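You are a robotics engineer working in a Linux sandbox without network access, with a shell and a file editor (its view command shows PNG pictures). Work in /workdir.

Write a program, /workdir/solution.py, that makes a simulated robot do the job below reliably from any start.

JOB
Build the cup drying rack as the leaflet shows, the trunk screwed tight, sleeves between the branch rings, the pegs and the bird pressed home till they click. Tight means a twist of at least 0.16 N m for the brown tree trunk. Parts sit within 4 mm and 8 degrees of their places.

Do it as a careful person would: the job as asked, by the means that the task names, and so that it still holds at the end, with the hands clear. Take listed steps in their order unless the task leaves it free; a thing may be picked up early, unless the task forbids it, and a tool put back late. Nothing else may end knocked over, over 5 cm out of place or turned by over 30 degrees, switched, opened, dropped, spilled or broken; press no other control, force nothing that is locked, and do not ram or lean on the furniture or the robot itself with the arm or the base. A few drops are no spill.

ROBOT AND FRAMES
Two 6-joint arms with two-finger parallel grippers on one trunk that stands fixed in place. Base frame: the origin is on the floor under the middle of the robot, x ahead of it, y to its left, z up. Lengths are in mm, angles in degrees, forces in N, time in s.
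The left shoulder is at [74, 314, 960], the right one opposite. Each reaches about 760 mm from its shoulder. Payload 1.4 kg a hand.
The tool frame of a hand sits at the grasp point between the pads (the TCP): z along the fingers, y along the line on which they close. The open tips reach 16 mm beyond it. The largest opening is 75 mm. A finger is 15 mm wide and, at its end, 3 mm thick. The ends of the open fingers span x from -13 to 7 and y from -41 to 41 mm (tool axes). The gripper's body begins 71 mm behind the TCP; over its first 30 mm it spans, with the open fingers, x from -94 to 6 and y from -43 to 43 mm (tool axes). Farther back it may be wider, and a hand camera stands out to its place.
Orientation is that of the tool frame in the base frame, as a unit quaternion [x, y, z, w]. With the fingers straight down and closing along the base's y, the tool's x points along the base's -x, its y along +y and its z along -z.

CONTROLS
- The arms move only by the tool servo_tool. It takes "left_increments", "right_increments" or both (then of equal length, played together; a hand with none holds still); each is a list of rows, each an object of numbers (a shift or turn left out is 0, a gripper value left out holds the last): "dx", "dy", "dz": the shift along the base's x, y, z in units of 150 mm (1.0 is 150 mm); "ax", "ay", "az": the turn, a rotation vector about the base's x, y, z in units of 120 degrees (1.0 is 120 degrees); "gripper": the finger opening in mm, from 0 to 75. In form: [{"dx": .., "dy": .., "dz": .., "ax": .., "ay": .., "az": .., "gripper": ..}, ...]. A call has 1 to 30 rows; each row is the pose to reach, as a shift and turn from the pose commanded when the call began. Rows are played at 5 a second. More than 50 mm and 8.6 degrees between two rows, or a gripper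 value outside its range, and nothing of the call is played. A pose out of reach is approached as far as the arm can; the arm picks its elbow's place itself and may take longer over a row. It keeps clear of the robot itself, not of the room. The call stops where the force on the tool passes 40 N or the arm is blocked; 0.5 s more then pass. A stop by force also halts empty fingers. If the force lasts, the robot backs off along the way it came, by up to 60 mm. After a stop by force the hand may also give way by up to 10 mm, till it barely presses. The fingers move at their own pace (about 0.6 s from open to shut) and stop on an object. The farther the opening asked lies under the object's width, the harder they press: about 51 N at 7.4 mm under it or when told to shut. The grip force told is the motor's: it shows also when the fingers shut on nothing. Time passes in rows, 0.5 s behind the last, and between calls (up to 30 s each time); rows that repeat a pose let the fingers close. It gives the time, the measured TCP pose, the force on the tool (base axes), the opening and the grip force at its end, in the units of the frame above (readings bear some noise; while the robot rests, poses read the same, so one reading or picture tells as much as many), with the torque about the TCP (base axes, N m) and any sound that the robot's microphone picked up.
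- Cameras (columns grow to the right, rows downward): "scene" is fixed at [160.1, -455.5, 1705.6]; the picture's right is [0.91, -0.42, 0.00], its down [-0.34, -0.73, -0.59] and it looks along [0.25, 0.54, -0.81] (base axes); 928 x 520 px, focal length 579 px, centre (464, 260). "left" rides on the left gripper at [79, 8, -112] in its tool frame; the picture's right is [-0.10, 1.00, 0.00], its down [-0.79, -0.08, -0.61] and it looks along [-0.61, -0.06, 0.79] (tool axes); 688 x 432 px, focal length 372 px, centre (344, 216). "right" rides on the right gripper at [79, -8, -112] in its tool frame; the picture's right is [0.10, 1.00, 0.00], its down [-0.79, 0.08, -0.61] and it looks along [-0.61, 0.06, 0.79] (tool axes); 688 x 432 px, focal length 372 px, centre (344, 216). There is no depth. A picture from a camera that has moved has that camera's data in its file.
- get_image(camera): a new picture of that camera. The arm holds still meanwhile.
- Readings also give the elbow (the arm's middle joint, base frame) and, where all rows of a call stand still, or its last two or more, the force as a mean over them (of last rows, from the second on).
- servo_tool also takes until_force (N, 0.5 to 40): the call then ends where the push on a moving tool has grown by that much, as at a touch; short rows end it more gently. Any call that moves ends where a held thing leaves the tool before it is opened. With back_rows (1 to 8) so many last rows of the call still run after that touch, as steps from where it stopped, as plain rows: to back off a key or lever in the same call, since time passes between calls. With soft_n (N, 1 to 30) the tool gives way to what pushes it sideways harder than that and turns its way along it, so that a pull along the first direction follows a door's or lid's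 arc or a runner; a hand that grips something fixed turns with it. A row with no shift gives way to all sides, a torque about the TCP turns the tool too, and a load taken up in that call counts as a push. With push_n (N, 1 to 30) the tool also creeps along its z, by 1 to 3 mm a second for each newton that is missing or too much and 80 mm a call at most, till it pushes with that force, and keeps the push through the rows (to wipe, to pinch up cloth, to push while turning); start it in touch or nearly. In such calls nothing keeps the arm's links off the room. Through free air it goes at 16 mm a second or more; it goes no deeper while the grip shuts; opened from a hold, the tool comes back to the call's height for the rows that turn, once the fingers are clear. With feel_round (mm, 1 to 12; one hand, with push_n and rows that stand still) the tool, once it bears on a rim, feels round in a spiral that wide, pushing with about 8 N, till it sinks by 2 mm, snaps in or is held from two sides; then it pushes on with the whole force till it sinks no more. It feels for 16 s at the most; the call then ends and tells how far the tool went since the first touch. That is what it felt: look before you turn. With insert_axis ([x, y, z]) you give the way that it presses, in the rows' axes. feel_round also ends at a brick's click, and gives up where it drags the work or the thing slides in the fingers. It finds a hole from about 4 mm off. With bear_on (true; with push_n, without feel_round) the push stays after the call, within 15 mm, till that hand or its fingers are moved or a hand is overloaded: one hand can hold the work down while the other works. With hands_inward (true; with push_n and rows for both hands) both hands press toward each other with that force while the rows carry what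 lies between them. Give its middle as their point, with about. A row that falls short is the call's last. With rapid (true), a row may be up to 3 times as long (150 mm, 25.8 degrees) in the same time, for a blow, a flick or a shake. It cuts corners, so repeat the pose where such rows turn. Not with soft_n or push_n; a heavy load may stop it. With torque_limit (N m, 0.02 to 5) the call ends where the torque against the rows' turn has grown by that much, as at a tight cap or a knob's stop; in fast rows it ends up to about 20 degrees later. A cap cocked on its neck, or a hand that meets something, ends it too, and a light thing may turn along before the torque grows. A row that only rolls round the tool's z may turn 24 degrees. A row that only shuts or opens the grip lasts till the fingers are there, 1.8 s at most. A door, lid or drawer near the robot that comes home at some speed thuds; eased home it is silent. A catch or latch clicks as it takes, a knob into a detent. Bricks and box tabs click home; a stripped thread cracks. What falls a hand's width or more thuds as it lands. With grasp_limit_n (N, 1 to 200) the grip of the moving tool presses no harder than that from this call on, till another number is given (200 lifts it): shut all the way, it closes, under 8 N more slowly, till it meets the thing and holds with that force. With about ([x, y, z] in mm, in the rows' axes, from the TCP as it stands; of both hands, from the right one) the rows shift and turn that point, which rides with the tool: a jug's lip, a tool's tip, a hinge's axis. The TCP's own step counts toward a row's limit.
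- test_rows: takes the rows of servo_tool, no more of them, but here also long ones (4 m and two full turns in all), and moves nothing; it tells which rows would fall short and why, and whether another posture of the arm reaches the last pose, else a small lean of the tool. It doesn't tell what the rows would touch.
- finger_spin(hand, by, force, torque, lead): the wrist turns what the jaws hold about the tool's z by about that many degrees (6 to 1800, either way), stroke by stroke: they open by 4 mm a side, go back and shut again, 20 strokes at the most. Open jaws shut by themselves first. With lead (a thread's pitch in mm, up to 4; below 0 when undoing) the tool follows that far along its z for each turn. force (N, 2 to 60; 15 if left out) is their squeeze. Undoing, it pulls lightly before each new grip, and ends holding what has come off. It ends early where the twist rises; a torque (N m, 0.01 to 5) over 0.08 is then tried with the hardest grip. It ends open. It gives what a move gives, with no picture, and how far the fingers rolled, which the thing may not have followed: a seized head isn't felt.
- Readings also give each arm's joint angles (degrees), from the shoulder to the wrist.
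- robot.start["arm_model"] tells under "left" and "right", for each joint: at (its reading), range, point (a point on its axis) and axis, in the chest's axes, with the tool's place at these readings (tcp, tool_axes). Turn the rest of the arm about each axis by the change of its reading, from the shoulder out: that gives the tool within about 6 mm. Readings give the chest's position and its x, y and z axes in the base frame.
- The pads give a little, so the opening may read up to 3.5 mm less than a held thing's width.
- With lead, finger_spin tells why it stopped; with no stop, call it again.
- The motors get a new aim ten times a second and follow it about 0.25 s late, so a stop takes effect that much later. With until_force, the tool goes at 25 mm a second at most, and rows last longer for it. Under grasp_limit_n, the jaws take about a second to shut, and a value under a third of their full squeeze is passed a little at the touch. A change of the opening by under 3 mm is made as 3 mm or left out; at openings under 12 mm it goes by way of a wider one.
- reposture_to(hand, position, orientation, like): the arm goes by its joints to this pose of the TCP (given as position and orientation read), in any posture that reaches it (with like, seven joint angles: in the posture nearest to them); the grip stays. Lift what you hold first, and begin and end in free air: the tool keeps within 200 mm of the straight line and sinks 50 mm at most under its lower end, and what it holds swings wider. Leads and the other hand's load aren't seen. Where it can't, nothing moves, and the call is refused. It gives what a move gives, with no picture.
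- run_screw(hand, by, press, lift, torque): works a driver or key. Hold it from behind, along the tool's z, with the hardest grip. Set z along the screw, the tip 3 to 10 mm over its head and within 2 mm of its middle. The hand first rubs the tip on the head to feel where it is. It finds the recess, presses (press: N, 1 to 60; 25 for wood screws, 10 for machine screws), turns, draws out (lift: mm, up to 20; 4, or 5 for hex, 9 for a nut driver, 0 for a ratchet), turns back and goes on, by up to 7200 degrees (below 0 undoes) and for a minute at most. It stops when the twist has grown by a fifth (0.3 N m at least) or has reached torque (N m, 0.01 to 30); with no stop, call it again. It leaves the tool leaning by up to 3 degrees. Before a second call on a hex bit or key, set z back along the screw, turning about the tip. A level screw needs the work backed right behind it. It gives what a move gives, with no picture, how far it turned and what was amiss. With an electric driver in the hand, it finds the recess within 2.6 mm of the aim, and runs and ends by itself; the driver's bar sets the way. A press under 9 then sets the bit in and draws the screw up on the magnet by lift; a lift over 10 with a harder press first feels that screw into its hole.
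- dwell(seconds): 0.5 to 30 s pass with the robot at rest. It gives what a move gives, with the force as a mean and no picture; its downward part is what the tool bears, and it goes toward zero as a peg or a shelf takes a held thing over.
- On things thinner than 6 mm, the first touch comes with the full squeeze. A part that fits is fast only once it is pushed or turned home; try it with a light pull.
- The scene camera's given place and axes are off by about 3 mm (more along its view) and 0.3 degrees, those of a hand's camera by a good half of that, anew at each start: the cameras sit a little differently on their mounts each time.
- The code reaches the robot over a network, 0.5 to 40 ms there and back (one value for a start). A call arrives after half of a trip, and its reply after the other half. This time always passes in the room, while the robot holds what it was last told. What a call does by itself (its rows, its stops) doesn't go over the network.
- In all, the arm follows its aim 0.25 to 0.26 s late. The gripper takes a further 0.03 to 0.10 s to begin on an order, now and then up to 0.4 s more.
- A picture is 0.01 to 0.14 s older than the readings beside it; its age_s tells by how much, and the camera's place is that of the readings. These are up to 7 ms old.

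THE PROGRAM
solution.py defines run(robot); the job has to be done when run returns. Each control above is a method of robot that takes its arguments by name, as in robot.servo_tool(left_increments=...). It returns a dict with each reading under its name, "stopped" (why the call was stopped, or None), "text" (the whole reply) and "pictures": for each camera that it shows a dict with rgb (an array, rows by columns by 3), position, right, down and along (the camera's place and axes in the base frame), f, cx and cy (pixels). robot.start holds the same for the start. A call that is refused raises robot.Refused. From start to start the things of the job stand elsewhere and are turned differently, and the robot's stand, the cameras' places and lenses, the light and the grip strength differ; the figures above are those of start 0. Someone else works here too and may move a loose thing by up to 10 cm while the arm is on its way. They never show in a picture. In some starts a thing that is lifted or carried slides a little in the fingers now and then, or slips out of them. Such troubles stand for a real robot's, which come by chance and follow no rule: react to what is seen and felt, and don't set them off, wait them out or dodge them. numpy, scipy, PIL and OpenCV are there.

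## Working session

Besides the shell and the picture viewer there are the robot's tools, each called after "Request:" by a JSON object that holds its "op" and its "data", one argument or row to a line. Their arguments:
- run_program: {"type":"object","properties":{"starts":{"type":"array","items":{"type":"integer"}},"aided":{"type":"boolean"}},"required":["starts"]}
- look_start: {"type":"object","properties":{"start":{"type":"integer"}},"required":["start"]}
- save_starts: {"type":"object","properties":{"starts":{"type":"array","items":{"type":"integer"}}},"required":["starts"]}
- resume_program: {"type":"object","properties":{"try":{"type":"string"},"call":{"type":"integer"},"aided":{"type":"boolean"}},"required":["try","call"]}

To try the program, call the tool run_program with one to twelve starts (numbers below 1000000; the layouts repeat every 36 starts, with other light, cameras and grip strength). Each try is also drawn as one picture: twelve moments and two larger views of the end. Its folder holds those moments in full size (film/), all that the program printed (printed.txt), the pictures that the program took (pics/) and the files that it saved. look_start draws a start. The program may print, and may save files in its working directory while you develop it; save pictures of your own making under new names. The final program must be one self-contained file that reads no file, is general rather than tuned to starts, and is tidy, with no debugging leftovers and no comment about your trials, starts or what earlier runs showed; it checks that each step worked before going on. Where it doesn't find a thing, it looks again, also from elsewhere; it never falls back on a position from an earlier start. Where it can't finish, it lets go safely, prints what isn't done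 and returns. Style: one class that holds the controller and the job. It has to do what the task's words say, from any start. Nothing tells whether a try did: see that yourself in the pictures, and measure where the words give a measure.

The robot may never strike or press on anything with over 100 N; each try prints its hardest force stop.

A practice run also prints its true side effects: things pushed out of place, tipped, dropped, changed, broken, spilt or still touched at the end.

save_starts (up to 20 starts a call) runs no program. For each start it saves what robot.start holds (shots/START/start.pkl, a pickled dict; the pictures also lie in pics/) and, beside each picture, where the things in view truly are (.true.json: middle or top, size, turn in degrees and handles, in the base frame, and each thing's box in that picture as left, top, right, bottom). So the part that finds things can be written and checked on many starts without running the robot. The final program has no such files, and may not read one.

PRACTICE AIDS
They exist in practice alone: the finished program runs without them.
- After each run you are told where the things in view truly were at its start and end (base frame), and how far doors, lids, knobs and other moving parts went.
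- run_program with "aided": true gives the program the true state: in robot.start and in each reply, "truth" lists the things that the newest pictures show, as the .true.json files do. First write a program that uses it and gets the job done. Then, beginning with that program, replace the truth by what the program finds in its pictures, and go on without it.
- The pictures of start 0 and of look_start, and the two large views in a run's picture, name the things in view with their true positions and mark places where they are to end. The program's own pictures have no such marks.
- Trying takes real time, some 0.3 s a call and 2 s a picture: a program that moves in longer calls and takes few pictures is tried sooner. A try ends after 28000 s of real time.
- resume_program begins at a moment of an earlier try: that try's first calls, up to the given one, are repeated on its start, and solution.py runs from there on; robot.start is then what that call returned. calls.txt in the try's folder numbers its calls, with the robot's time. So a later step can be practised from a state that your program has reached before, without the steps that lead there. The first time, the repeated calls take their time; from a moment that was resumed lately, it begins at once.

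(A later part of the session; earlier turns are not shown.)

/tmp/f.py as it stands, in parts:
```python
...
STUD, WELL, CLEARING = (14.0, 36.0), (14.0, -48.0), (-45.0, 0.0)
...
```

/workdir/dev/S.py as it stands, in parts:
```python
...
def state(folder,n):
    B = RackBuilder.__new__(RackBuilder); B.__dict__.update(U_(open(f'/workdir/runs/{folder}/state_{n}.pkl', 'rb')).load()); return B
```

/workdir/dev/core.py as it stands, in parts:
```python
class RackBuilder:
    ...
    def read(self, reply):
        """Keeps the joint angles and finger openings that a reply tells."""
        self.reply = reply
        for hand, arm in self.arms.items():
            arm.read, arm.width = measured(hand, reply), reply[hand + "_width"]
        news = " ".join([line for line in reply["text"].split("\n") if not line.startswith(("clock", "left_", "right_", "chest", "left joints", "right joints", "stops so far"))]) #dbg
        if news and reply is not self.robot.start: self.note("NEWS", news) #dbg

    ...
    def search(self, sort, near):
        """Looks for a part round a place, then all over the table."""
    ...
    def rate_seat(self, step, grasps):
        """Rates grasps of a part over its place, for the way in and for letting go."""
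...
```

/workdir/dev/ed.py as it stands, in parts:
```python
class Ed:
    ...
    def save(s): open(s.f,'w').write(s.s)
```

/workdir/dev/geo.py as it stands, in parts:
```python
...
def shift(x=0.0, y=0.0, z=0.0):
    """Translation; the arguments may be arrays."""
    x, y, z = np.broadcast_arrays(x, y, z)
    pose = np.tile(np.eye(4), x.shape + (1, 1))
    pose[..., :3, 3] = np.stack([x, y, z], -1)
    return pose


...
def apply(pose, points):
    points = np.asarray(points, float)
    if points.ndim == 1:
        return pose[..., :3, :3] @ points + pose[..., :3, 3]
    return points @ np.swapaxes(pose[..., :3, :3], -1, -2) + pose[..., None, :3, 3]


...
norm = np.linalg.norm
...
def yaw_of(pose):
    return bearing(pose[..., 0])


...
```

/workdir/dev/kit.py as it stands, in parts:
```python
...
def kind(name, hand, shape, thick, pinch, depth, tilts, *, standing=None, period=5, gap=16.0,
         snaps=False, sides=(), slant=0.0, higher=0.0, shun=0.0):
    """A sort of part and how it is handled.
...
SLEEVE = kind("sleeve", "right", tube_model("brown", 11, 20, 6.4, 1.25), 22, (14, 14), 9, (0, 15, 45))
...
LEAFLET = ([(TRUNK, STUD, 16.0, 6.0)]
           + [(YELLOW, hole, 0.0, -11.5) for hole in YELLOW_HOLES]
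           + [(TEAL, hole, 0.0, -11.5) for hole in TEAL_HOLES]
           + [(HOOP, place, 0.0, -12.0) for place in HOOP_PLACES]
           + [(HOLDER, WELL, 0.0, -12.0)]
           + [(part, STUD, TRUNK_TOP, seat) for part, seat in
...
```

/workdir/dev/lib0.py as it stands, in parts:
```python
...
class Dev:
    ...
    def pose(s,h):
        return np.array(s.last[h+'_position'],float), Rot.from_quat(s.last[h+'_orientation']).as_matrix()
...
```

```bash
cd /workdir; sed -n 1432,1720p solution.py
```

```text
    def see_held(self, view):
        """Measures anew how the part lies in the fingers; it may have slid between the pads. Gives what it hides."""
        held, shape = self.held, self.held.kind.shape
        if self.arms[held.hand].width < held.kind.thick - 4.5:
            raise RuntimeError(f"the {held.kind.name} slipped out")
        pads, pose = inv(held.prior), view.tool @ held.prior
        hidden = self.cover(view, self.in_front(view, pose))
        sunk = shape.points[apply(inv(self.base) @ pose, shape.points)[:, 2] < -1]
        if len(sunk):
            hidden |= paint(view, [sunk], pose, 2)
        last = fit(view, shape, view.tool @ shift(*-held.bias) @ held.grasp, 0.3 * held.doubt, hidden)
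        found = fit(view, shape, pose, held.doubt, hidden)
        found = first = last if last.score > found.score + 0.02 else found
        play = summed(spread((1.2, 0.5, 1.2), (0.5, 1.5, 1), pads), spread(0, (0, 0, 1.5)))
        if first.share < max(0.7, held.share - 0.11):
            doubt = summed(spread((4, 0.7, 4), (0.7, 5, 1), pads), spread(0, (0, 0, 3)))
            slides = [shift(z=z) for z in (0, -7, 7, -14, 14)]
            slides += [pads @ turn(1, angle) @ held.prior for angle in (-12, 12, -24, 24)]
            if held.kind.period in (90, 360):
                slides += [turn(2, spin) for spin in (-8, 8, -16, 16, -24, 24)]
            for slide in slides:
                slid = fit(view, shape, fit(view, shape, pose @ slide, doubt, hidden, draws=2500).pose, play, hidden)
                gain = min(0.22, max(0.1, (1 - first.share) / 2))
                if slid.share > max(first.share + gain, found.share, 0.5) and slid.count > first.count:
                    found = slid
                if found.share > 0.92:
                    break
            held.share = found.share
        held.share = max(held.share * (held.share < 1), found.share)
        if found is not first:
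            held.prior, held.doubt, held.bias = inv(view.tool) @ found.pose, play, np.zeros(3)
        if held.kind is BIRD:  # a finger may have turned it by its tail, which hardly changes its outline
            found = max((fit(view, shape, found.pose @ turn(2, spin), spread(0.4, (0.4, 0.4, 4)), hidden)
                         for spin in (0, -8, 8, -16, 16)),
                        key=lambda spun: spun.score - 0.001 * abs(yaw_of(inv(found.pose) @ spun.pose)))
        if found.share > 0.4:
            lie = inv(view.tool) @ found.pose
            held.grasp = shift(*held.bias) @ (between_flats(lie, found.doubt) if held.kind is HOOP else lie)
        return paint(view, shape.solids, view.tool @ held.grasp, 3)

    def set_depth(self, above):
        """Moves the held part's estimate along the camera's ray, as it seemed that far above what it rests on."""
        held = self.held
        ray = held.grasp[:3, 3] - self.arms[held.hand].mount[:3, 3]
        fall = -(inv(self.base) @ self.tool(held.hand))[2, :3] @ ray
        change = ray * np.clip(above, -4, 4) / fall
        held.grasp, held.bias = shift(*change) @ held.grasp, held.bias + change

    # ------------------------------------------------------------ putting it in

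    def watch(self, entry, play=1.0, pressed=False):
        """Sees the held part and the rack in one picture; gives the part's pose on the base, and if that is sure."""
        view = self.look(self.held.hand)
        load, stack = self.see_held(view), entry == TRUNK_TOP
        sure = self.see_rack(view, load, play, stack, pressed) or self.see_rack(view, load, 6, stack, pressed)
        return inv(self.base) @ view.tool @ self.held.grasp, sure

    def landing(self, goal):
        """Where the held part would come down if only the shoulder moved.

        Gives the miss in x, y and yaw, the steps of the wrist that mend it, and the shoulder's step.
        """
        hand, grasp = self.held.hand, self.held.grasp
        pose, slopes = self.tool(hand) @ grasp, jacobian(hand, self.joints(hand), grasp[:3, 3])
        way = np.append(goal[:3, 3] - pose[:3, 3], to_vector(goal @ inv(pose))[5])
        steps = np.linalg.solve(slopes[[0, 1, 2, 5]][:, [1, 3, 4, 5]], way)
        miss = np.append(way[:2] - slopes[:2, 1] * way[2] / slopes[2, 1], way[3])
        return miss, np.append(np.zeros(3), steps[1:]), steps[0]

    def nudge(self, hand, steps, use):
        """Turns some wrist joints a little. A joint sticks and has play, so it backs off and comes in from one side."""
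        arm = self.arms[hand]
        target = arm.read + steps
        arm.rest = np.where(use, target + 0.3 * arm.fine, arm.rest)
        back, final = np.where(use, target - arm.lag - 1.0, arm.rest), np.where(use, target + arm.fine, arm.rest)
        self.send(hand, [*stepped(hand, arm.aim, back, 40, 7), back, final, final])
        arm.fine += 0.3 * np.clip(target - arm.read, -1, 1) * use

    def line_up(self, goal, tolerance):
        """Nudges the wrist till the part would come down on the goal; gives how far it moved the part."""
        hand, moved = self.held.hand, None
        twist = {5: 6.0, 180: 0.7}.get(self.held.kind.period, 2.0)
        for count in range(16):
            miss, steps, _ = self.landing(goal)
            moved = norm(miss[:2]) if moved is None else moved
            if norm(miss[:2]) < tolerance + 0.03 * count and abs(miss[2]) < twist or count == 15:
                break
            slopes = jacobian(hand, self.joints(hand), self.held.grasp[:3, 3])
            effect = np.abs(steps) * np.hypot(norm(slopes[:2], axis=0) / tolerance, slopes[5] / twist)
            self.nudge(hand, steps, effect >= min(0.6, effect.max()))
        return moved

    def approach(self, step):
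        """Brings the held part near its place; gives the pose on the base at which it is to enter."""
        sort, place, entry, _ = step
        hand, spins = sort.hand, turn(2, np.arange(0, 360, sort.period))
        worth = self.rate_seat(step, spins @ inv(self.held.grasp))[1]
        goal = shift(*place, entry) @ spins[worth.argmax()]
        tool = self.base @ goal @ inv(self.held.grasp)
        self.set_base(self.base)
        # From a little behind, the camera sees more of the base.
        firsts = shift(*apply(turn(2, yaw_of(tool)), np.outer((40, 20, 0), X)).T) @ shift(z=28) @ tool
        load = apply(firsts @ self.held.grasp, sort.shape.points[::4])
        gaps = cKDTree(self.obstacles()).query(load)[0].min(1)
        gaps = np.minimum(gaps - 5, self.margin(hand, firsts, sort.thick, self.obstacles()))
        self.travel(hand, firsts[np.argmax(np.append(gaps[:-1], 9) > 8) if entry < TRUNK_TOP else -1])
        if not self.watch(entry, 3)[1]:
            self.held.tried = False
            raise RuntimeError("the base was not where it had been")
        return goal

    def land(self, goal, aside):
        """Lines the held part up over a pose on the base, or aside of it, and lowers it with the shoulder alone."""
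        hand, arm, slant, entry = self.held.hand, self.arms[self.held.hand], self.held.kind.slant, goal[2, 3]
        grasp = inv(self.held.grasp)
        offset = apply(turn(2, yaw_of(grasp)), (aside[0] - 0.2 * slant, aside[1], 0))
        goal = goal @ shift(*offset) @ slanted(grasp, slant)
        hover, near = 12.0 if entry == TRUNK_TOP else 8.0, False
        for _ in range(5):
            if not near:
                for height, pace in ((hover + 7, 10), (hover, 4)):
                    self.glide(hand, self.base @ shift(z=height) @ goal @ inv(self.held.grasp), pace)
                arm.rest = arm.read + 0.25 * np.clip(arm.aim - arm.read, -arm.lag, arm.lag)
                self.nudge(hand, self.landing(self.base @ goal)[1], np.arange(6) > 2)
            pose, sure = self.watch(entry, 1.5)
            if not sure:
                raise RuntimeError("the base was lost from sight")
            above = pose[2, 3] - entry
            near = above > 3.5 and lean_of(inv(goal) @ pose) < 4 and norm((pose - goal)[:2, 3]) < 12
            hover += np.clip(7 - above, 0, 8) * (above <= 3.5)
            if near and self.line_up(self.base @ goal, 0.55) < 3:
                break
        if not near:
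            raise RuntimeError(f"the {self.held.kind.name} could not be lined up")
        drop = self.landing(self.base @ goal)[2] + arm.read[1] - arm.rest[1]
        dips = [0, 1.0, *np.linspace(1.2, 2.5 + drop, 6), 2.5 + drop]
        self.send(hand, arm.rest + np.outer(dips, SHOULDER_ONLY))

    def sweep(self, start):
        """Drags a part that has landed that far from its place lightly across it; gives whether it caught."""
        hand, foot = self.held.hand, self.held.grasp[:3, 3]
        first = apply(self.tool(hand), foot)
        for drag in np.arange(1.0, 2.9, 0.3):
            self.press(hand, 1, foot, -np.sign(start) * drag)
            moved = norm((apply(self.tool(hand), foot) - first)[:2])
            if moved > abs(start) + 9:
                return False
        return True

    def sinks(self, step):
        """Presses on a part that has landed; gives whether it has gone in. A part that snaps is pressed home."""
        sort, place, entry, _ = step
        held = self.held
        grasp, prior, foot = held.grasp, held.prior, held.grasp[:3, 3]
        for force in (11, 18, 23, 27) if sort.snaps else (6, 9):
            self.press(held.hand, force, foot)
            if self.clicked:
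                self.ease(held.hand)
            if self.clicked:
                return True
            if force > 11:
                if force > 20 and heights.max() > -4.5:
                    break
                continue
            pose, sure = self.watch(entry, 3, pressed=True)
            # The height by the grasp as it was is the surer one: a part in a hole is hard to see.
            heights = np.array([pose[2, 3], (pose @ inv(held.grasp) @ grasp)[2, 3]]) - entry
            if not sort.snaps and heights.max() < -4.5 and norm(pose[:2, 3] - place) < 5:
                return True
            if sure and heights.min() > -1.2:
                break
        if sure and held.prior is prior and abs(heights[0]) < (6 if sort.snaps else 3.5):
            self.set_depth(heights[0])
        return False

    def enter(self, step, goal):
        """Lands the held part on its place till it has gone in."""
        sort, hand = step[0], step[0].hand
        for aside in PROBES if sort.snaps or sort.slant else SWEEPS:
            self.land(goal, aside)
            unloaded, caught = self.base, True
            if sort.slant:
                self.press(hand, 3, self.held.grasp[:3, 3], drag=2.5)
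                self.stand_up(3, 1.5)
            elif abs(aside[0]) >= 3:
                caught = self.sweep(aside[0])
            else:
                self.press(hand, 3, self.held.grasp[:3, 3])
            caught = caught and self.sinks(step)
            self.base, self.base_doubt = unloaded, None
            if caught:
                return
            self.ease(hand)
        raise RuntimeError(f"the {sort.name} would not go in")

    def stand_up(self, force, drag):
        """Turns the held part upright about its foot, which goes on pressing down and towards the camera's side."""
        hand, grasp = self.held.hand, self.held.grasp
        pose = self.tool(hand) @ grasp
        push = apply(turn(2, yaw_of(self.tool(hand))), (drag, 0, -force))
        path = inverse(hand, between(pose, upright(pose), np.linspace(0, 1, 7)[1:]) @ inv(grasp))
        self.follow(hand, [joints + yield_under(hand, joints, grasp[:3, 3], push) for joints in path], 9, free=False)

    def push_home(self, step, goal):
        """Takes the part, which has gone in, the rest of the way."""
        sort, _, entry, seat = step
        hand, grasp = sort.hand, self.held.grasp
        if entry == TRUNK_TOP and not sort.snaps:
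            levels = np.arange(entry - 12, seat + 0.5, -2.0)
            poses = self.base @ shift(z=levels - entry) @ goal @ inv(grasp)
            clear = self.clearance(hand, poses, sort.thick + 9, self.obstacles()) > 2.5
            self.ease(hand)
            self.glide(hand, poses[max(0, np.argmin(np.append(clear, False)) - 1)], 6, free=False)
        elif not sort.snaps:
            self.press(hand, 6, grasp[:3, 3])
        self.ease(hand)

    def let_go(self, step):
        """Opens the fingers and counts the part as seated."""
        sort, place, _, seat = step
        pose = self.tool(sort.hand) @ self.held.grasp
        if sort is HOOP:
            self.free_hoop(pose)
        else:
            self.fingers(sort.hand, sort.thick + (sort.gap if sort is TRUNK else 9))
        self.held = None
        yaw = yaw_of(inv(self.base) @ pose)
        self.seated.append(SimpleNamespace(kind=sort, seat=shift(*place, seat) @ turn(2, yaw)))

    def free_hoop(self, pose):
        """Lets go of a hoop gently. If it tips in the play of its holes, the fingers stand it up again."""
        for widths in ((14, 21), (0, 14, 21), (0, 14, 21), (0, 14, 21)):
            for width in widths:
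                self.fingers(HOOP.hand, width)
            found = fit(self.look(HOOP.hand), HOOP.standing, pose, spread(1, (0.3, 3, 0.3)), draws=3000)
            if found.share < 0.6 or lean_of(inv(self.base) @ found.pose) < 2.3:
                return

    def inspect(self, view, step):
        """The pose on the base in which a picture shows the part that was put in last, or None."""
        sort, _, entry, seat = step
        part = self.seated.pop()
        self.see_rack(view, paint(view, sort.standing.solids, self.base @ part.seat, 8), 2, stack=entry == TRUNK_TOP)
        hidden, best = self.cover(view, self.in_front(view, self.base @ part.seat), 2), None
        self.seated.append(part)
        for height in np.arange(0, entry - seat + 1, 8.0):
            for spin in (0, -12, 12, -26, 26) if sort.period == 90 else (0,):
                found = fit(view, sort.standing, self.base @ shift(z=height) @ part.seat @ turn(2, spin),
                            spread((0.6, 0.6, 2.5), (1.5, 1.5, min(4, sort.period / 20))), hidden, draws=3000)
                if best is None or found.share > best.share + 0.08:
                    best = found
                if best.share > 0.75:
                    break
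            if best.share > 0.55:
                break
        pose = inv(self.base) @ best.pose
        return pose if best.share > 0.5 and best.count > 20 else None

    def check_seat(self, step):
        """Looks whether the part that was put in last sits as it should; if not, it counts as loose again."""
        sort, place, entry, seat = step
        part, faulty, fast = self.seated[-1], [], sort.snaps and self.clicked
        for aside in (None, 0, 35):
            if aside is None:
                view = self.look(sort.hand)
            else:
                view = self.look_at(sort.hand, apply(self.base, (*place, seat)), BASE_TOP + entry + 110, aside)
            pose = self.inspect(view, step)
            if pose is None:
                continue
            aligned = lean_of(pose) < 7 and abs(wrap(yaw_of(pose), sort.period)) < 6
            if fast == sort.snaps and pose[2, 3] < seat + 4.5 and aligned:
                part.seat = shift(*place, seat) @ turn(2, yaw_of(pose))
                return
            faulty.append(pose)
            if len(faulty) == 2 and not fast:
                self.seated.pop()
                self.loose.append(SimpleNamespace(kind=sort, pose=self.base @ pose, worth=1.0))
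                raise RuntimeError(f"the {sort.name} does not sit right")
        if not faulty and not fast:
            self.seated.pop()
            self.search(sort, self.base[:3, 3])
            if not self.missing(sort):
                raise RuntimeError(f"the {sort.name} came to stand elsewhere")
            self.seated.append(part)
        self.doubts.append(f"the {sort.name} was put in, but not seen to sit right")

    def holds_round_trunk(self):
```

```bash
cd /workdir/runs/076_start2019; python3 - <<'E'
from PIL import Image, ImageDraw
import glob,os
fs=sorted(glob.glob('pics/*_right.png'),key=lambda f:int(os.path.basename(f).split('_')[0]))
num=lambda f:int(os.path.basename(f).split('_')[0])
print([num(f) for f in fs if num(f)>935])
sel=[f for f in fs if num(f)>=947][:18]
W,H=280,280
im=Image.new('RGB',(W*6,H*3))
for i,f in enumerate(sel):
    t=Image.open(f).convert('RGB').crop((270,70,430,230)).resize((W,H),Image.LANCZOS)
    t=t.point(lambda v:255*(v/255)**0.7)
    ImageDraw.Draw(t).text((4,4),os.path.basename(f),fill=(255,255,0)); im.paste(t,((i%6)*W,(i//6)*H))
im.save('/workdir/dev/t1.png')
fs=[f for f in fs if num(f)>=1022][:15]
W,H=344,216
im=Image.new('RGB',(W*5,H*3))
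for i,f in enumerate(fs):
    t=Image.open(f).convert('RGB').resize((W,H)); ImageDraw.Draw(t).text((4,4),os.path.basename(f),fill=(255,255,0)); im.paste(t,((i%5)*W,(i//5)*H))
im.save('/workdir/dev/t2.png')
E
```

```text
[939, 941, 947, 949, 953, 960, 965, 970, 983, 988, 995, 997, 1002, 1016, 1018, 1023, 1027, 1039, 1044, 1058, 1060, 1068, 1076, 1080, 1082, 1085, 1087, 1089, 1091, 1093, 1095, 1097, 1099, 1101, 1103, 1105, 1110, 1112, 1114, 1116, 1118, 1120, 1123, 1125, 1127, 1129, 1131, 1133, 1135, 1137, 1142, 1144, 1146, 1148, 1150, 1152, 1154, 1158, 1160, 1162, 1164, 1166, 1168, 1170, 1173, 1175, 1177, 1179, 1181, 1183, 1185, 1189, 1191, 1193, 1195, 1197, 1199, 1201]
```

View /workdir/dev/t1.png

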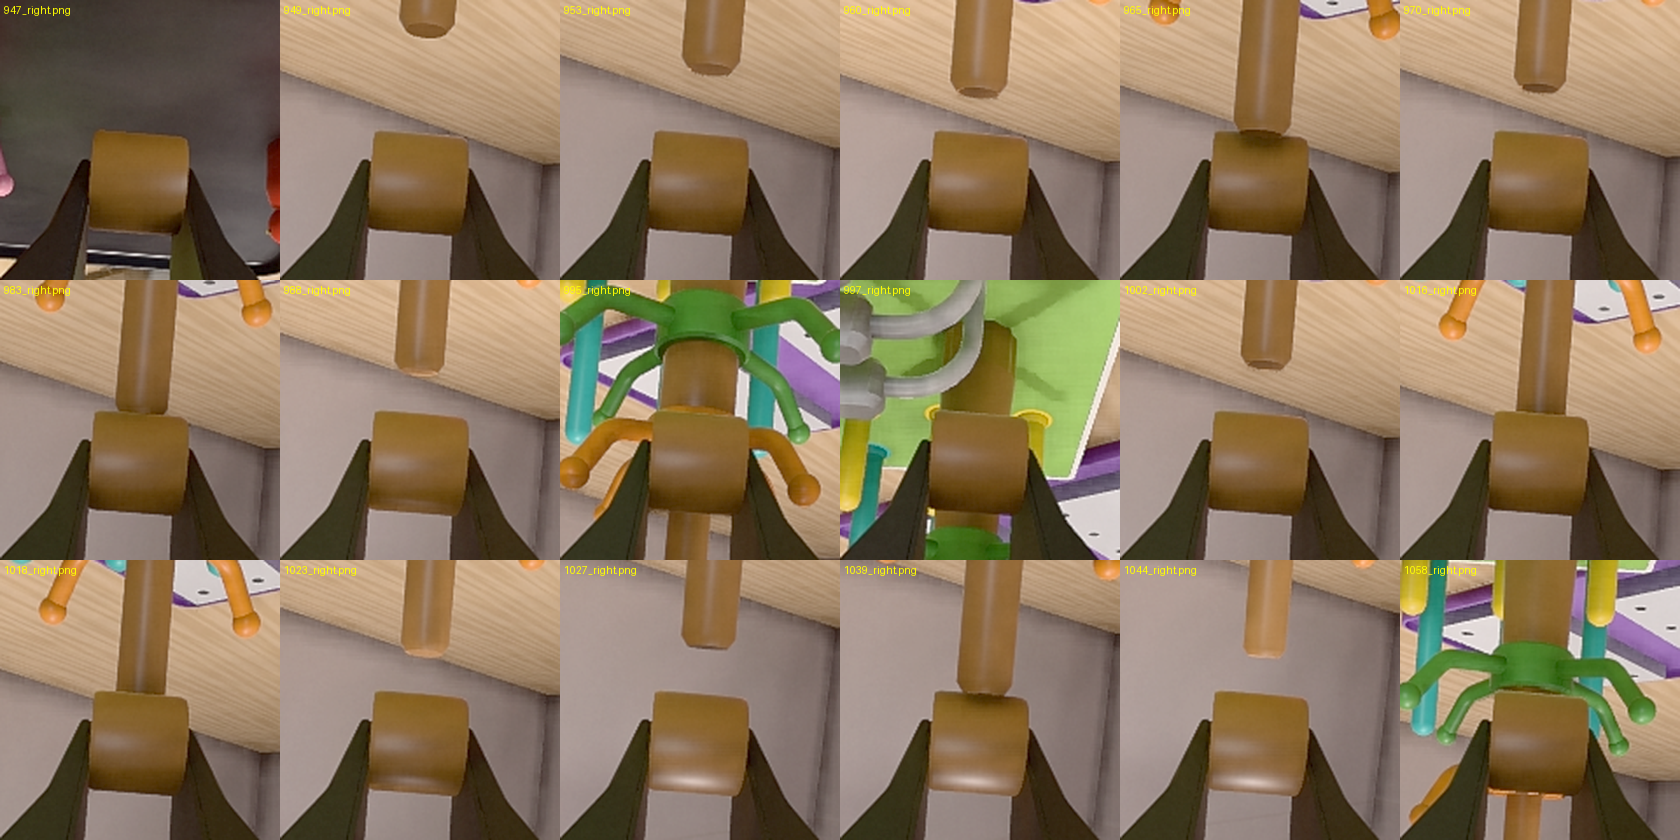

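View /workdir/dev/t2.png

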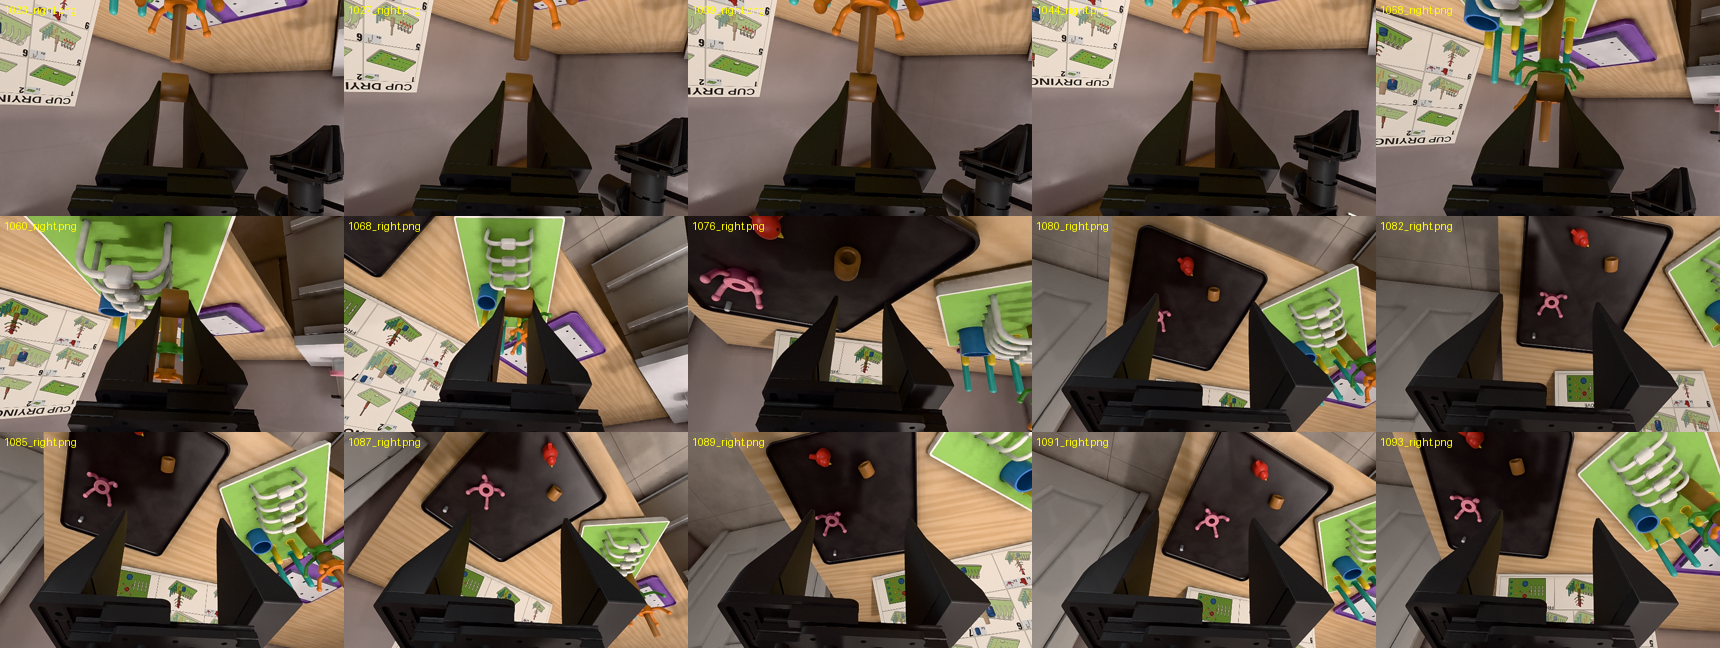

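```bash
cd /workdir; ls runs | awk -F_ '{print $1}' | uniq -c | tail -22 | tr '\n' ' '; echo; grep -n -i "sleeve" runs/073_start1558/log.txt | head -20; grep -n "log(" dev/core.py | head -60 | cut -c1-200
```

```text
      1 055      12 056      12 057       1 058      12 059       1 060      12 061       1 062       1 063       1 064       1 065      12 066       1 067      12 068      12 069       6 070       1 071      12 072      12 073       1 074       1 075      12 076 
320: 654 plan sleeve [ 303. -296.  749.] worth 17.5 margin 6.2
321: 654 take sleeve [ 303. -296.  749.] tilt 20 z 22 [ -2.   9. 150.   5. -12. -35.]
332: 679   IN sleeve attempt (0.3, 0) []
335: 685   CHECK sleeve 0.74/79 [ 0.  -0.5 -0.9] lean 0.9 yaw 0.1 click False base 1.00/40 tru 0.91/116 gre 0.91/270 by [-0.2  1.5  1.6  0.2 -0.2  0.1]
355: 719 plan sleeve [ 313. -379.  749.] worth 16.8 margin 6.3
356: 719 take sleeve [ 313. -379.  749.] tilt 20 z 22 [-14.  16. 139.  18.  19.  70.]
367: 738   IN sleeve attempt (0.3, 0) []
369: 745   CHECK sleeve 0.73/77 [ 0.1 -0.4 -0.1] lean 0.3 yaw 0.0 click False base 1.00/22 tru 1.00/25 gre 0.93/167 sle 1.00/24 ora 0.92/233 by [-0.6 -0.2 -1.1  0.1  0.1 -0. ]
```

```bash
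cd /workdir; python3 - <<'E'
import glob,re,collections
stat=collections.defaultdict(lambda:collections.defaultdict(list))
for f in sorted(glob.glob('runs/0[4-7][0-9]_*/log.txt')):
    n=int(f[5:8])
    if n<50: continue
    cur=None
    for l in open(f):
        m=re.search(r'take (.+?) \[.*tilt (-?\d+)',l)
        if m:
            cur=[m.group(1),int(m.group(2)),f,None]; continue
        m=re.search(r'IN (.+?) attempt (\(.*?\))',l)
        if m and cur and m.group(1)==cur[0]:
            stat[cur[0]][cur[1]].append(m.group(2)); cur=None
for k in stat:
    print(k)
    for t in sorted(stat[k]):
        c=collections.Counter(stat[k][t]); print('   ',t,len(stat[k][t]),dict(c))
E
```

```text
hoop
    5 72 {'(0.3, 0)': 62, '(4, 0)': 9, '(0, 0)': 1}
    10 293 {'(0.3, 0)': 254, '(4, 0)': 26, '(0, 0)': 7, '(-3, 0)': 3, '(4, 1)': 1, '(4, -1)': 2}
    15 15 {'(0.3, 0)': 15}
trunk
    10 7 {'(0.3, 0)': 6, '(4, 0)': 1}
    15 35 {'(0.3, 0)': 33, '(0, 0)': 2}
    20 9 {'(0.3, 0)': 9}
    25 9 {'(0.3, 0)': 9}
    30 41 {'(0.3, 0)': 30, '(0, 0)': 9, '(4, 0)': 1, '(-3, 0)': 1}
yellow peg
    20 7 {'(0, 0)': 7}
    25 317 {'(0, 0)': 317}
    30 57 {'(0, 0)': 57}
teal peg
    20 212 {'(0, 0)': 212}
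    25 99 {'(0, 0)': 99}
    30 55 {'(0, 0)': 54, '(-1.3, 0)': 1}
    35 14 {'(0, 0)': 14}
holder
    10 34 {'(0, 0)': 34}
    15 10 {'(0, 0)': 10}
    20 9 {'(0, 0)': 9}
    25 20 {'(0, 0)': 20}
    30 20 {'(0, 0)': 20}
green ring
    15 8 {'(0.3, 0)': 8}
    20 22 {'(0.3, 0)': 22}
    25 16 {'(0.3, 0)': 16}
    30 11 {'(0.3, 0)': 10, '(4, 0)': 1}
    35 22 {'(0.3, 0)': 21, '(4, 0)': 1}
    40 14 {'(0.3, 0)': 14}
sleeve
    15 34 {'(0.3, 0)': 34}
    20 33 {'(0.3, 0)': 33}
    25 24 {'(0.3, 0)': 24}
    30 25 {'(0.3, 0)': 25}
    35 67 {'(0.3, 0)': 67}
    40 3 {'(0.3, 0)': 3}
orange ring
    15 6 {'(0.3, 0)': 6}
    20 24 {'(0.3, 0)': 23, '(4, 0)': 1}
    25 15 {'(0.3, 0)': 15}
    30 12 {'(0.3, 0)': 11, '(-3, 0)': 1}
    35 20 {'(0.3, 0)': 19, '(-3, 0)': 1}
    40 16 {'(0.3, 0)': 16}
pink ring
    15 17 {'(0.3, 0)': 17}
    20 17 {'(0.3, 0)': 17}
    25 12 {'(0.3, 0)': 12}
    30 13 {'(0.3, 0)': 13}
    35 34 {'(0.3, 0)': 33, '(-5, 0)': 1}
    40 2 {'(0.3, 0)': 2}
bird
    10 1 {'(0, 0)': 1}
    15 17 {'(0, 0)': 17}
    20 15 {'(0, 0)': 15}
    25 14 {'(0, 0)': 13, '(-1.3, 0)': 1}
    30 8 {'(0, 0)': 8}
    35 25 {'(0, 0)': 23, '(-1.3, 0)': 2}
    40 6 {'(0, 0)': 6}
    45 8 {'(0, 0)': 8}
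```

```bash
cd /workdir; grep -H -E "take sleeve.*tilt (3|4)[0-9]" runs/0[5-7]*/log.txt | cut -c1-150; cat dev/S.py | head -60; ls dev | tr '\n' ' '
```

```text
runs/053_start219/log.txt: 647 take sleeve [ 455. -226.  749.] tilt 30 z 22 [ 11.  29. 123.  -2.   0.   1.]
runs/053_start219/log.txt: 710 take sleeve [ 465. -299.  749.] tilt 30 z 22 [ -7.  44.  93.  47. -30. -98.]
runs/053_start225/log.txt: 585 take sleeve [ 348. -189.  749.] tilt 35 z 21 [ 21.  14. 152. -21.   1.   1.]
runs/053_start225/log.txt: 651 take sleeve [ 346. -244.  749.] tilt 35 z 21 [ 11.  12. 156. -23.   1.   1.]
runs/053_start228/log.txt: 631 take sleeve [ 487. -251.  749.] tilt 30 z 22 [  7.  34. 115.   1.   1.   1.]
runs/053_start228/log.txt: 687 take sleeve [ 492. -305.  749.] tilt 30 z 22 [ -1.  34. 115.   1.  -0.  -1.]
runs/053_start237/log.txt: 669 take sleeve [ 445. -256.  749.] tilt 30 z 22 [  7.  27. 127.  -4.   1.   1.]
runs/053_start237/log.txt: 782 take sleeve [ 449. -311.  749.] tilt 30 z 22 [ -2.  27. 127.  -4.  -1.  -2.]
runs/057_start1019/log.txt: 742 take sleeve [ 482. -336.  749.] tilt 35 z 21 [ -5.  31. 123.  -9.   0.   0.]
runs/057_start1019/log.txt: 799 take sleeve [ 498. -293.  749.] tilt 35 z 21 [  1.  33. 119.  -7.   1.   1.]
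runs/057_start1020/log.txt: 747 take sleeve [ 488. -251.  749.] tilt 35 z 21 [  7.  32. 121.  -8.   1.   2.]
runs/057_start1020/log.txt: 807 take sleeve [ 493. -305.  749.] tilt 35 z 21 [ -1.  32. 121.  -8.  -0.  -1.]
runs/057_start1021/log.txt: 657 take sleeve [ 441. -288.  749.] tilt 30 z 22 [  2.  26. 129.  -5.   1.   2.]
runs/057_start1021/log.txt: 716 take sleeve [ 452. -347.  749.] tilt 30 z 22 [ -7.  28. 125.  -3.  -1.  -2.]
runs/057_start1025/log.txt: 670 take sleeve [ 457. -312.  749.] tilt 30 z 22 [ -2.  28. 125.  -3.  -1.  -2.]
runs/057_start1025/log.txt: 732 take sleeve [ 458. -367.  749.] tilt 30 z 22 [ -3.  35. 111.  19.  26.  58.]
runs/057_start1027/log.txt: 632 take sleeve [ 474. -246.  749.] tilt 35 z 21 [  8.  30. 125. -10.   2.   2.]
runs/057_start1027/log.txt: 694 take sleeve [ 471. -300.  749.] tilt 35 z 21 [  2.  29. 126. -10.   7.  10.]
runs/057_start1029/log.txt: 700 take sleeve [ 446. -258.  749.] tilt 35 z 21 [  6.  26. 132. -13.   1.   1.]
runs/057_start1029/log.txt: 768 take sleeve [ 450. -313.  749.] tilt 35 z 21 [  7.  34. 113.  20.  33.  68.]
runs/057_start1030/log.txt: 742 take sleeve [ 440. -213.  749.] tilt 35 z 21 [ 12.  26. 132. -13.  -1.  -2.]
runs/057_start1030/log.txt: 798 take sleeve [ 452. -288.  749.] tilt 35 z 21 [ -8.  42.  97.  45. -35. -99.]
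runs/057_start1047/log.txt: 725 take sleeve [ 455. -226.  749.] tilt 35 z 21 [ 11.  28. 129. -12.   0.   1.]
runs/057_start1047/log.txt: 782 take sleeve [ 466. -299.  749.] tilt 35 z 21 [  -9.   46.   92.   49.  -35. -101.]
runs/059_start1504/log.txt: 657 take sleeve [ 416. -200.  749.] tilt 35 z 21 [ 16.  23. 137. -15.   0.   1.]
runs/059_start1504/log.txt: 716 take sleeve [ 417. -255.  749.] tilt 35 z 21 [ 10.  22. 139. -15.   8.  12.]
runs/059_start1507/log.txt: 569 take sleeve [ 372. -222.  749.] tilt 30 z 22 [ 14.  17. 144. -11.  -0.  -1.]
runs/059_start1507/log.txt: 631 take sleeve [ 372. -277.  749.] tilt 30 z 22 [  6.  16. 145. -11.   6.  10.]
runs/059_start1508/log.txt: 668 take sleeve [ 428. -192.  749.] tilt 35 z 21 [ 14.  25. 133. -12.  -9. -14.]
runs/059_start1508/log.txt: 732 take sleeve [ 409. -232.  749.] tilt 35 z 21 [  2.  27. 127.   9. -31. -59.]
runs/059_start1511/log.txt: 653 take sleeve [ 384. -245.  749.] tilt 30 z 22 [ 10.  18. 142. -10.  -0.  -0.]
runs/059_start1511/log.txt: 711 take sleeve [ 385. -299.  749.] tilt 30 z 22 [  1.  18. 143. -10.   3.   5.]
runs/061_start1512/log.txt: 700 take sleeve [ 442. -245.  749.] tilt 35 z 21 [  8.  25. 133. -14.  -1.  -2.]
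runs/061_start1512/log.txt: 762 take sleeve [ 444. -300.  749.] tilt 35 z 21 [  1.  25. 133. -13.   3.   5.]
runs/061_start1515/log.txt: 654 take sleeve [ 455. -225.  749.] tilt 35 z 21 [ 11.  28. 129. -12.   0.   1.]
runs/061_start1515/log.txt: 717 take sleeve [ 466. -298.  749.] tilt 35 z 21 [  -9.   45.   92.   49.  -35. -101.]
runs/061_start1520/log.txt: 610 take sleeve [ 395. -333.  749.] tilt 30 z 22 [ -6.  19. 140.  -9.  -0.  -1.]
runs/061_start1520/log.txt: 674 take sleeve [ 406. -288.  749.] tilt 30 z 22 [  2.  21. 138.  -8.   1.   2.]
runs/061_start1521/log.txt: 632 take sleeve [ 347. -189.  749.] tilt 35 z 21 [ 21.  14. 152. -21.   1.   1.]
runs/061_start1521/log.txt: 695 take sleeve [ 345. -244.  749.] tilt 35 z 21 [ 11.  11. 156. -23.   1.   1.]
runs/061_start1523/log.txt:1210 take sleeve [ 498. -294.  749.] tilt 35 z 21 [  3.  33. 118.  -5.  10.  15.]
runs/061_start1523/log.txt:1274 take sleeve [ 482. -337.  749.] tilt 35 z 21 [ -5.  31. 123.  -9.   0.   0.]
runs/066_start1524/log.txt: 665 take sleeve [ 489. -250.  749.] tilt 35 z 21 [  7.  32. 121.  -8.   1.   2.]
runs/066_start1524/log.txt: 729 take sleeve [ 493. -304.  749.] tilt 35 z 21 [ -1.  32. 120.  -8.  -0.  -1.]
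runs/066_start1525/log.txt: 708 take sleeve [ 442. -287.  749.] tilt 30 z 22 [  2.  26. 128.  -5.   1.   2.]
runs/066_start1525/log.txt: 764 take sleeve [ 454. -347.  749.] tilt 30 z 22 [ -7.  28. 125.  -3.  -1.  -2.]
runs/066_start1526/log.txt: 701 take sleeve [ 409. -201.  749.] tilt 35 z 21 [ 16.  22. 139. -16.   1.   1.]
runs/066_start1526/log.txt: 778 take sleeve [ 409. -256.  749.] tilt 40 z 21 [ 11.  21. 146. -25.  10.  12.]
runs/066_start1527/log.txt: 680 take sleeve [ 410. -217.  749.] tilt 35 z 21 [ 13.  22. 140. -16.  -1.  -2.]
runs/066_start1527/log.txt: 734 take sleeve [ 408. -272.  749.] tilt 35 z 21 [  8.  21. 141. -15.  10.  15.]
runs/066_start1529/log.txt: 803 take sleeve [ 456. -312.  749.] tilt 35 z 21 [ -2.  27. 130. -12.  -1.  -2.]
runs/066_start1529/log.txt: 867 take sleeve [ 459. -368.  749.] tilt 35 z 21 [-10.  28. 128. -11.  -3.  -4.]
runs/066_start1530/log.txt: 654 take sleeve [ 396. -242.  749.] tilt 35 z 21 [ 10.  19. 144. -18.  -0.  -0.]
runs/066_start1530/log.txt: 717 take sleeve [ 394. -296.  749.] tilt 35 z 21 [  3.  18. 145. -18.   7.  11.]
runs/066_start1531/log.txt: 677 take sleeve [ 474. -246.  749.] tilt 35 z 21 [  8.  30. 125. -10.   2.   2.]
runs/066_start1531/log.txt: 733 take sleeve [ 471. -301.  749.] tilt 35 z 21 [  2.  29. 126. -10.   7.  10.]
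runs/066_start1533/log.txt: 781 take sleeve [ 445. -258.  749.] tilt 35 z 21 [  6.  26. 133. -13.   1.   1.]
runs/066_start1533/log.txt: 843 take sleeve [ 449. -313.  749.] tilt 35 z 21 [  7.  34. 114.  20.  33.  68.]
runs/066_start1534/log.txt: 699 take sleeve [ 441. -214.  749.] tilt 35 z 21 [ 12.  26. 132. -13.  -2.  -2.]
runs/066_start1534/log.txt: 794 take sleeve [ 453. -288.  749.] tilt 35 z 21 [ -8.  43.  97.  46. -35. -99.]
runs/068_start1526/log.txt: 721 take sleeve [ 410. -201.  749.] tilt 35 z 21 [ 16.  22. 139. -16.   1.   1.]
runs/068_start1526/log.txt: 804 take sleeve [ 410. -256.  749.] tilt 35 z 21 [ 10.  21. 141. -16.   9.  12.]
runs/068_start1533/log.txt: 690 take sleeve [ 444. -258.  749.] tilt 35 z 21 [  7.  25. 133. -13.   1.   1.]
runs/068_start1533/log.txt: 751 take sleeve [ 447. -312.  749.] tilt 35 z 21 [ -1.  26. 133. -13.   2.   3.]
runs/068_start1540/log.txt: 675 take sleeve [ 418. -204.  749.] tilt 35 z 21 [ 15.  23. 137. -15.   0.   0.]
runs/068_start1540/log.txt: 741 take sleeve [ 419. -259.  749.] tilt 35 z 21 [ -3.  28. 124.  13. -32. -64.]
runs/068_start1541/log.txt: 599 take sleeve [ 340. -231.  749.] tilt 30 z 22 [  8.  13. 148.  -6. -18. -33.]
runs/068_start1543/log.txt: 635 take sleeve [ 375. -224.  749.] tilt 30 z 22 [ 13.  17. 143. -11.  -1.  -2.]
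runs/068_start1543/log.txt: 701 take sleeve [ 375. -278.  749.] tilt 30 z 22 [  6.  16. 145. -11.   5.   9.]
runs/068_start1544/log.txt: 673 take sleeve [ 412. -230.  749.] tilt 35 z 21 [  7.  22. 138. -13. -13. -19.]
runs/068_start1544/log.txt: 732 take sleeve [ 429. -193.  749.] tilt 35 z 21 [ 16.  25. 134. -14.   1.   1.]
runs/072_start1548/log.txt: 644 take sleeve [ 443. -246.  749.] tilt 35 z 21 [  8.  26. 133. -13.  -1.  -2.]
runs/072_start1548/log.txt: 699 take sleeve [ 445. -301.  749.] tilt 35 z 21 [  1.  25. 133. -13.   3.   5.]
runs/072_start1551/log.txt: 645 take sleeve [ 455. -226.  749.] tilt 35 z 21 [ 11.  28. 129. -12.   1.   1.]
runs/072_start1551/log.txt: 706 take sleeve [ 466. -299.  749.] tilt 35 z 21 [  -9.   46.   92.   49.  -35. -101.]
runs/072_start1556/log.txt: 633 take sleeve [ 396. -332.  749.] tilt 30 z 22 [ -6.  20. 140.  -9.  -0.  -0.]
runs/072_start1556/log.txt: 701 take sleeve [ 405. -290.  749.] tilt 30 z 22 [  2.  21. 138.  -8.   1.   2.]
runs/072_start1557/log.txt: 639 take sleeve [ 346. -188.  749.] tilt 35 z 21 [ 22.  14. 152. -21.   1.   1.]
runs/072_start1557/log.txt: 722 take sleeve [ 346. -244.  749.] tilt 35 z 21 [ 12.  12. 156. -22.   1.   1.]
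runs/072_start1606/log.txt: 767 take sleeve [ 440. -212.  749.] tilt 35 z 21 [ 13.  26. 132. -13.  -1.  -2.]
runs/072_start1606/log.txt: 820 take sleeve [ 451. -286.  749.] tilt 35 z 21 [ -7.  42.  97.  45. -35. -99.]
runs/072_start1677/log.txt: 622 take sleeve [ 444. -258.  749.] tilt 35 z 21 [  7.  25. 133. -13.   1.   1.]
runs/072_start1677/log.txt: 683 take sleeve [ 451. -314.  749.] tilt 40 z 21 [  9.  34. 115.  18.  38.  70.]
runs/073_start1559/log.txt: 725 take sleeve [ 498. -293.  749.] tilt 35 z 21 [  4.  34. 118.  -5.  10.  15.]
runs/073_start1559/log.txt: 793 take sleeve [ 483. -336.  749.] tilt 35 z 21 [ -5.  31. 123.  -9.   0.   0.]
runs/073_start1560/log.txt: 671 take sleeve [ 487. -250.  749.] tilt 35 z 21 [  7.  32. 121.  -8.   1.   2.]
runs/073_start1560/log.txt: 727 take sleeve [ 492. -305.  749.] tilt 40 z 21 [ -1.  31. 126. -18.  -0.  -1.]
runs/073_start1561/log.txt: 707 take sleeve [ 438. -288.  749.] tilt 30 z 22 [  2.  26. 130.  -5.   1.   2.]
runs/073_start1561/log.txt: 767 take sleeve [ 449. -351.  749.] tilt 30 z 22 [ -8.  28. 126.  -4.  -1.  -2.]
runs/073_start1563/log.txt: 655 take sleeve [ 407. -219.  749.] tilt 35 z 21 [ 13.  21. 140. -17.  -1.  -2.]
runs/073_start1563/log.txt: 720 take sleeve [ 406. -270.  749.] tilt 35 z 21 [  7.  20. 142. -17.   7.  10.]
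runs/073_start1565/log.txt: 725 take sleeve [ 457. -312.  749.] tilt 35 z 21 [ -2.  27. 130. -12.  -1.  -2.]
runs/073_start1565/log.txt: 793 take sleeve [ 459. -367.  749.] tilt 35 z 21 [-10.  28. 128. -11.  -3.  -4.]
runs/073_start1567/log.txt: 710 take sleeve [ 475. -245.  749.] tilt 35 z 21 [  8.  30. 124. -10.   2.   2.]
runs/073_start1567/log.txt: 767 take sleeve [ 472. -300.  749.] tilt 35 z 21 [  2.  29. 126. -10.   7.  10.]
exec(''.join(open(f'/workdir/dev/{n}.py').read() for n in ('geo','shapes','vis','kit','core','dbg','harness')))
RackBuilder.note=lambda self,*a: print(*a)
RackBuilder.show=lambda *a: None
def state(folder,n):
    B = RackBuilder.__new__(RackBuilder); B.__dict__.update(U_(open(f'/workdir/runs/{folder}/state_{n}.pkl', 'rb')).load()); return B
L.py M.py S.py a1.py a2.py a3.py b1.py b2.py b2out.pkl b2out0.pkl b3.py b4.py b5.py b6.py b7.py b8.py bench.pkl core.py core0.py core_039.py core_041.py core_042.py core_046.py core_047.py core_053.py core_057.py core_061.py core_066.py core_072.py cr.py dbg.py e1.py e10.py e11.py e12.py e13.py e14.py e15.py e16.py e17.py e18.py e2.py e20.py e21.py e22.py e23.py e24.py e25.py e3.py e30.py e31.py e32.py e33.py e34.py e4.py e40.py e5.py e6.py e7.py e8.py e9.py ed.py edge.py ends069.png ex.sh f1.py final.sh final_v1.py final_v2.py final_v3.py fx.sh g1.py g2.py g3.py g4.py geo.py h1.py h2.py h3.py h4.py h5.py harness.py k1.py k2.py k3.py kit.py kit_072.py lasts.png lasts.py lay.py lg.sh lib0.py load.py m0.py m1.py mk.sh ml.py mont.py ov.sh p1.py p2.py p3.py res5.pkl shapefit.py shapes.py st.py t1.png t1.py t2.png t2.py t2001.png t3.py t4.py t5.py t6.py t7.py t8.py t9.py vis.py vis_042.py vis_047.py vis_072.py w1.png w1.py w2.py w3.py w4.pkl w4.py w5.py w6.py w7.pkl w7.py w8.py w9.py x1.py y1.py y2.py 
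```

```bash
cd /workdir; ls runs/072_start1551/ | grep state | tr '\n' ' '; grep -n -E "plan|take|base" runs/072_start1551/log.txt | grep -E "plan sleeve|plan orange|plan pink|plan bird|bring|haul" ; python3 - <<'E'
exec(open('/workdir/dev/S.py').read())
import glob
ns=sorted(int(f.split('_')[-1][:-4]) for f in glob.glob('/workdir/runs/072_start1551/state_*.pkl'))
n=[k for k in ns if k<=706][-1]; print(n)
B=state('072_start1551',n)
print([p.kind.name for p in B.seated],[ (p.kind.name,p.pose[:2,3].round()) for p in B.loose], B.base[:3,3],yaw_of(B.base), apply(B.base,(*STUD,0)))
base0=B.base.copy()
step=LEAFLET[len(B.seated)]
print(step[0].name)
for d in [(0,0),(0,10),(0,20),(10,20),(10,30),(20,40)]:
    B.base=shift(*d)@base0
    r=B.rate_seat(step,SLEEVE.grasps[0].reshape(-1,4,4)).reshape((2,)+SLEEVE.grasps.shape[1:3])
    print(d,apply(B.base,(*STUD,0))[:2].round(),'margin by tilt',r[0].max(-1).round(1),'worth',(r[1].max(-1)+SLEEVE.merit[0][:,0]).round(1))
E
```

```text
state_218.pkl state_249.pkl state_276.pkl state_301.pkl state_330.pkl state_35.pkl state_367.pkl state_394.pkl state_425.pkl state_451.pkl state_483.pkl state_514.pkl state_557.pkl state_589.pkl state_61.pkl state_615.pkl state_645.pkl state_675.pkl state_706.pkl state_738.pkl state_768.pkl state_806.pkl 329: 645 plan sleeve [ 455. -226.  749.] worth 16.8 margin 6.2
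345: 675 plan orange ring [ 501. -128.  749.] worth 16.1 margin 9.2
360: 706 plan sleeve [ 466. -299.  749.] worth 15.2 margin 4.5
376: 738 plan pink ring [ 527. -248.  749.] worth 16.1 margin 6.3
391: 768 plan bird [ 400. -226.  749.] worth 10.5 margin 2.2
706
['trunk', 'yellow peg', 'yellow peg', 'yellow peg', 'yellow peg', 'teal peg', 'teal peg', 'teal peg', 'teal peg', 'hoop', 'hoop', 'hoop', 'hoop', 'holder', 'green ring', 'sleeve', 'orange ring'] [('sleeve', array([ 466., -299.])), ('bird', array([ 400., -226.])), ('pink ring', array([ 527., -248.]))] [454.47  97.75 769.47] 54.47146802412899 [433.31 130.06 769.5 ]
sleeve
(0, 0) [433. 130.] margin by tilt [-13.8 -17.1 -21.  -16.9 -12.7  -8.6  -4.6   6.3   6.4   6.4] worth [-45.6 -56.1 -67.6 -53.9 -40.6 -27.6 -14.2   8.3   7.9   7.4]
(0, 10) [433. 140.] margin by tilt [-14.8 -18.4 -22.5 -18.3 -14.   -9.9  -5.8   2.9   6.4   6.4] worth [-48.9 -60.3 -72.3 -58.3 -44.9 -31.8 -18.4   6.7   7.9   7.4]
(0, 20) [433. 150.] margin by tilt [-15.9 -19.8 -23.9 -19.7 -15.4 -11.2  -7.1  -3.1   6.4   6.4] worth [-52.6 -64.8 -77.1 -62.9 -49.3 -36.  -22.9  -9.5   7.9   7.4]
(10, 20) [443. 150.] margin by tilt [-17.1 -20.9 -25.2 -20.9 -16.6 -12.3  -8.1  -4.1   6.4   6.4] worth [-56.2 -68.5 -81.1 -66.8 -53.1 -39.6 -26.4 -12.9   7.9   7.4]
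(10, 30) [443. 160.] margin by tilt [-18.3 -22.4 -26.7 -22.3 -17.9 -13.6  -9.4  -5.3   4.8   6.4] worth [-60.2 -73.2 -86.  -71.5 -57.6 -43.9 -30.5 -17.    7.7   7.4]
(20, 40) [453. 170.] margin by tilt [-20.7 -25.  -29.5 -25.  -20.6 -16.1 -11.8  -7.6  -3.6   6.4] worth [-68.1 -81.9 -95.2 -80.3 -66.1 -52.  -38.3 -25.1 -11.6   7.4]
```

```bash
cd /workdir/runs/076_start2019; cat pics/947_right.json; echo; python3 - <<'E'
import json,numpy as np
for k in (879,887,889,893,900,909,915,917,921,941,947,949,953,960,965,970,983,988,995,1002,1016,1023,1027,1039,1044,1058,1076):
    j=json.load(open(f'pics/{k}_right.json'))
    g=lambda n:np.array(j[n])
    r,d,a=g('right'),g('down'),g('along')
    M=np.array([[0.10,1,0],[-0.79,0.08,-0.61],[-0.61,0.06,0.79]])
    R=np.array([r,d,a]).T@M
    z=R[:,2]; tcp=g('position')-R@np.array([79,-8,-112])
    print(k,'tilt',round(np.degrees(np.arccos(-z[2]/np.linalg.norm(z))),1),tcp.round())
E
```

```text
{"position": [461.8, -445.4, 854.6], "right": [-0.998, -0.0504, -0.0367], "down": [-0.049, 0.271, 0.9613], "along": [-0.0386, 0.9613, -0.2729], "f": 372.4, "cx": 344.0, "cy": 216.0, "age_s": 0.041}
879 tilt 33.3 [ 444. -238.  806.]
887 tilt 36.7 [ 460. -236.  817.]
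889 tilt 36.0 [427. 117. 992.]
893 tilt 35.1 [431. 118. 972.]
900 tilt 31.3 [430. 117. 937.]
909 tilt 33.7 [ 496. -145.  803.]
915 tilt 34.4 [ 501. -144.  807.]
917 tilt 42.5 [426. 110. 985.]
921 tilt 42.3 [424. 112. 970.]
941 tilt 36.4 [ 461. -316.  814.]
947 tilt 36.5 [ 457. -315.  812.]
949 tilt 52.0 [427. 119. 983.]
953 tilt 53.7 [432. 121. 971.]
960 tilt 52.5 [429. 119. 967.]
965 tilt 51.5 [430. 120. 956.]
970 tilt 52.8 [421. 109. 971.]
983 tilt 52.0 [423. 111. 958.]
988 tilt 54.4 [417. 104. 971.]
995 tilt 43.5 [400.  84. 912.]
1002 tilt 52.7 [421. 106. 973.]
1016 tilt 49.9 [417. 104. 955.]
1023 tilt 54.9 [414.  99. 972.]
1027 tilt 61.2 [424. 110. 969.]
1039 tilt 60.7 [426. 113. 956.]
1044 tilt 62.6 [395.  79. 968.]
1058 tilt 49.8 [377.  59. 896.]
1076 tilt 33.2 [ 421. -162.  809.]
```

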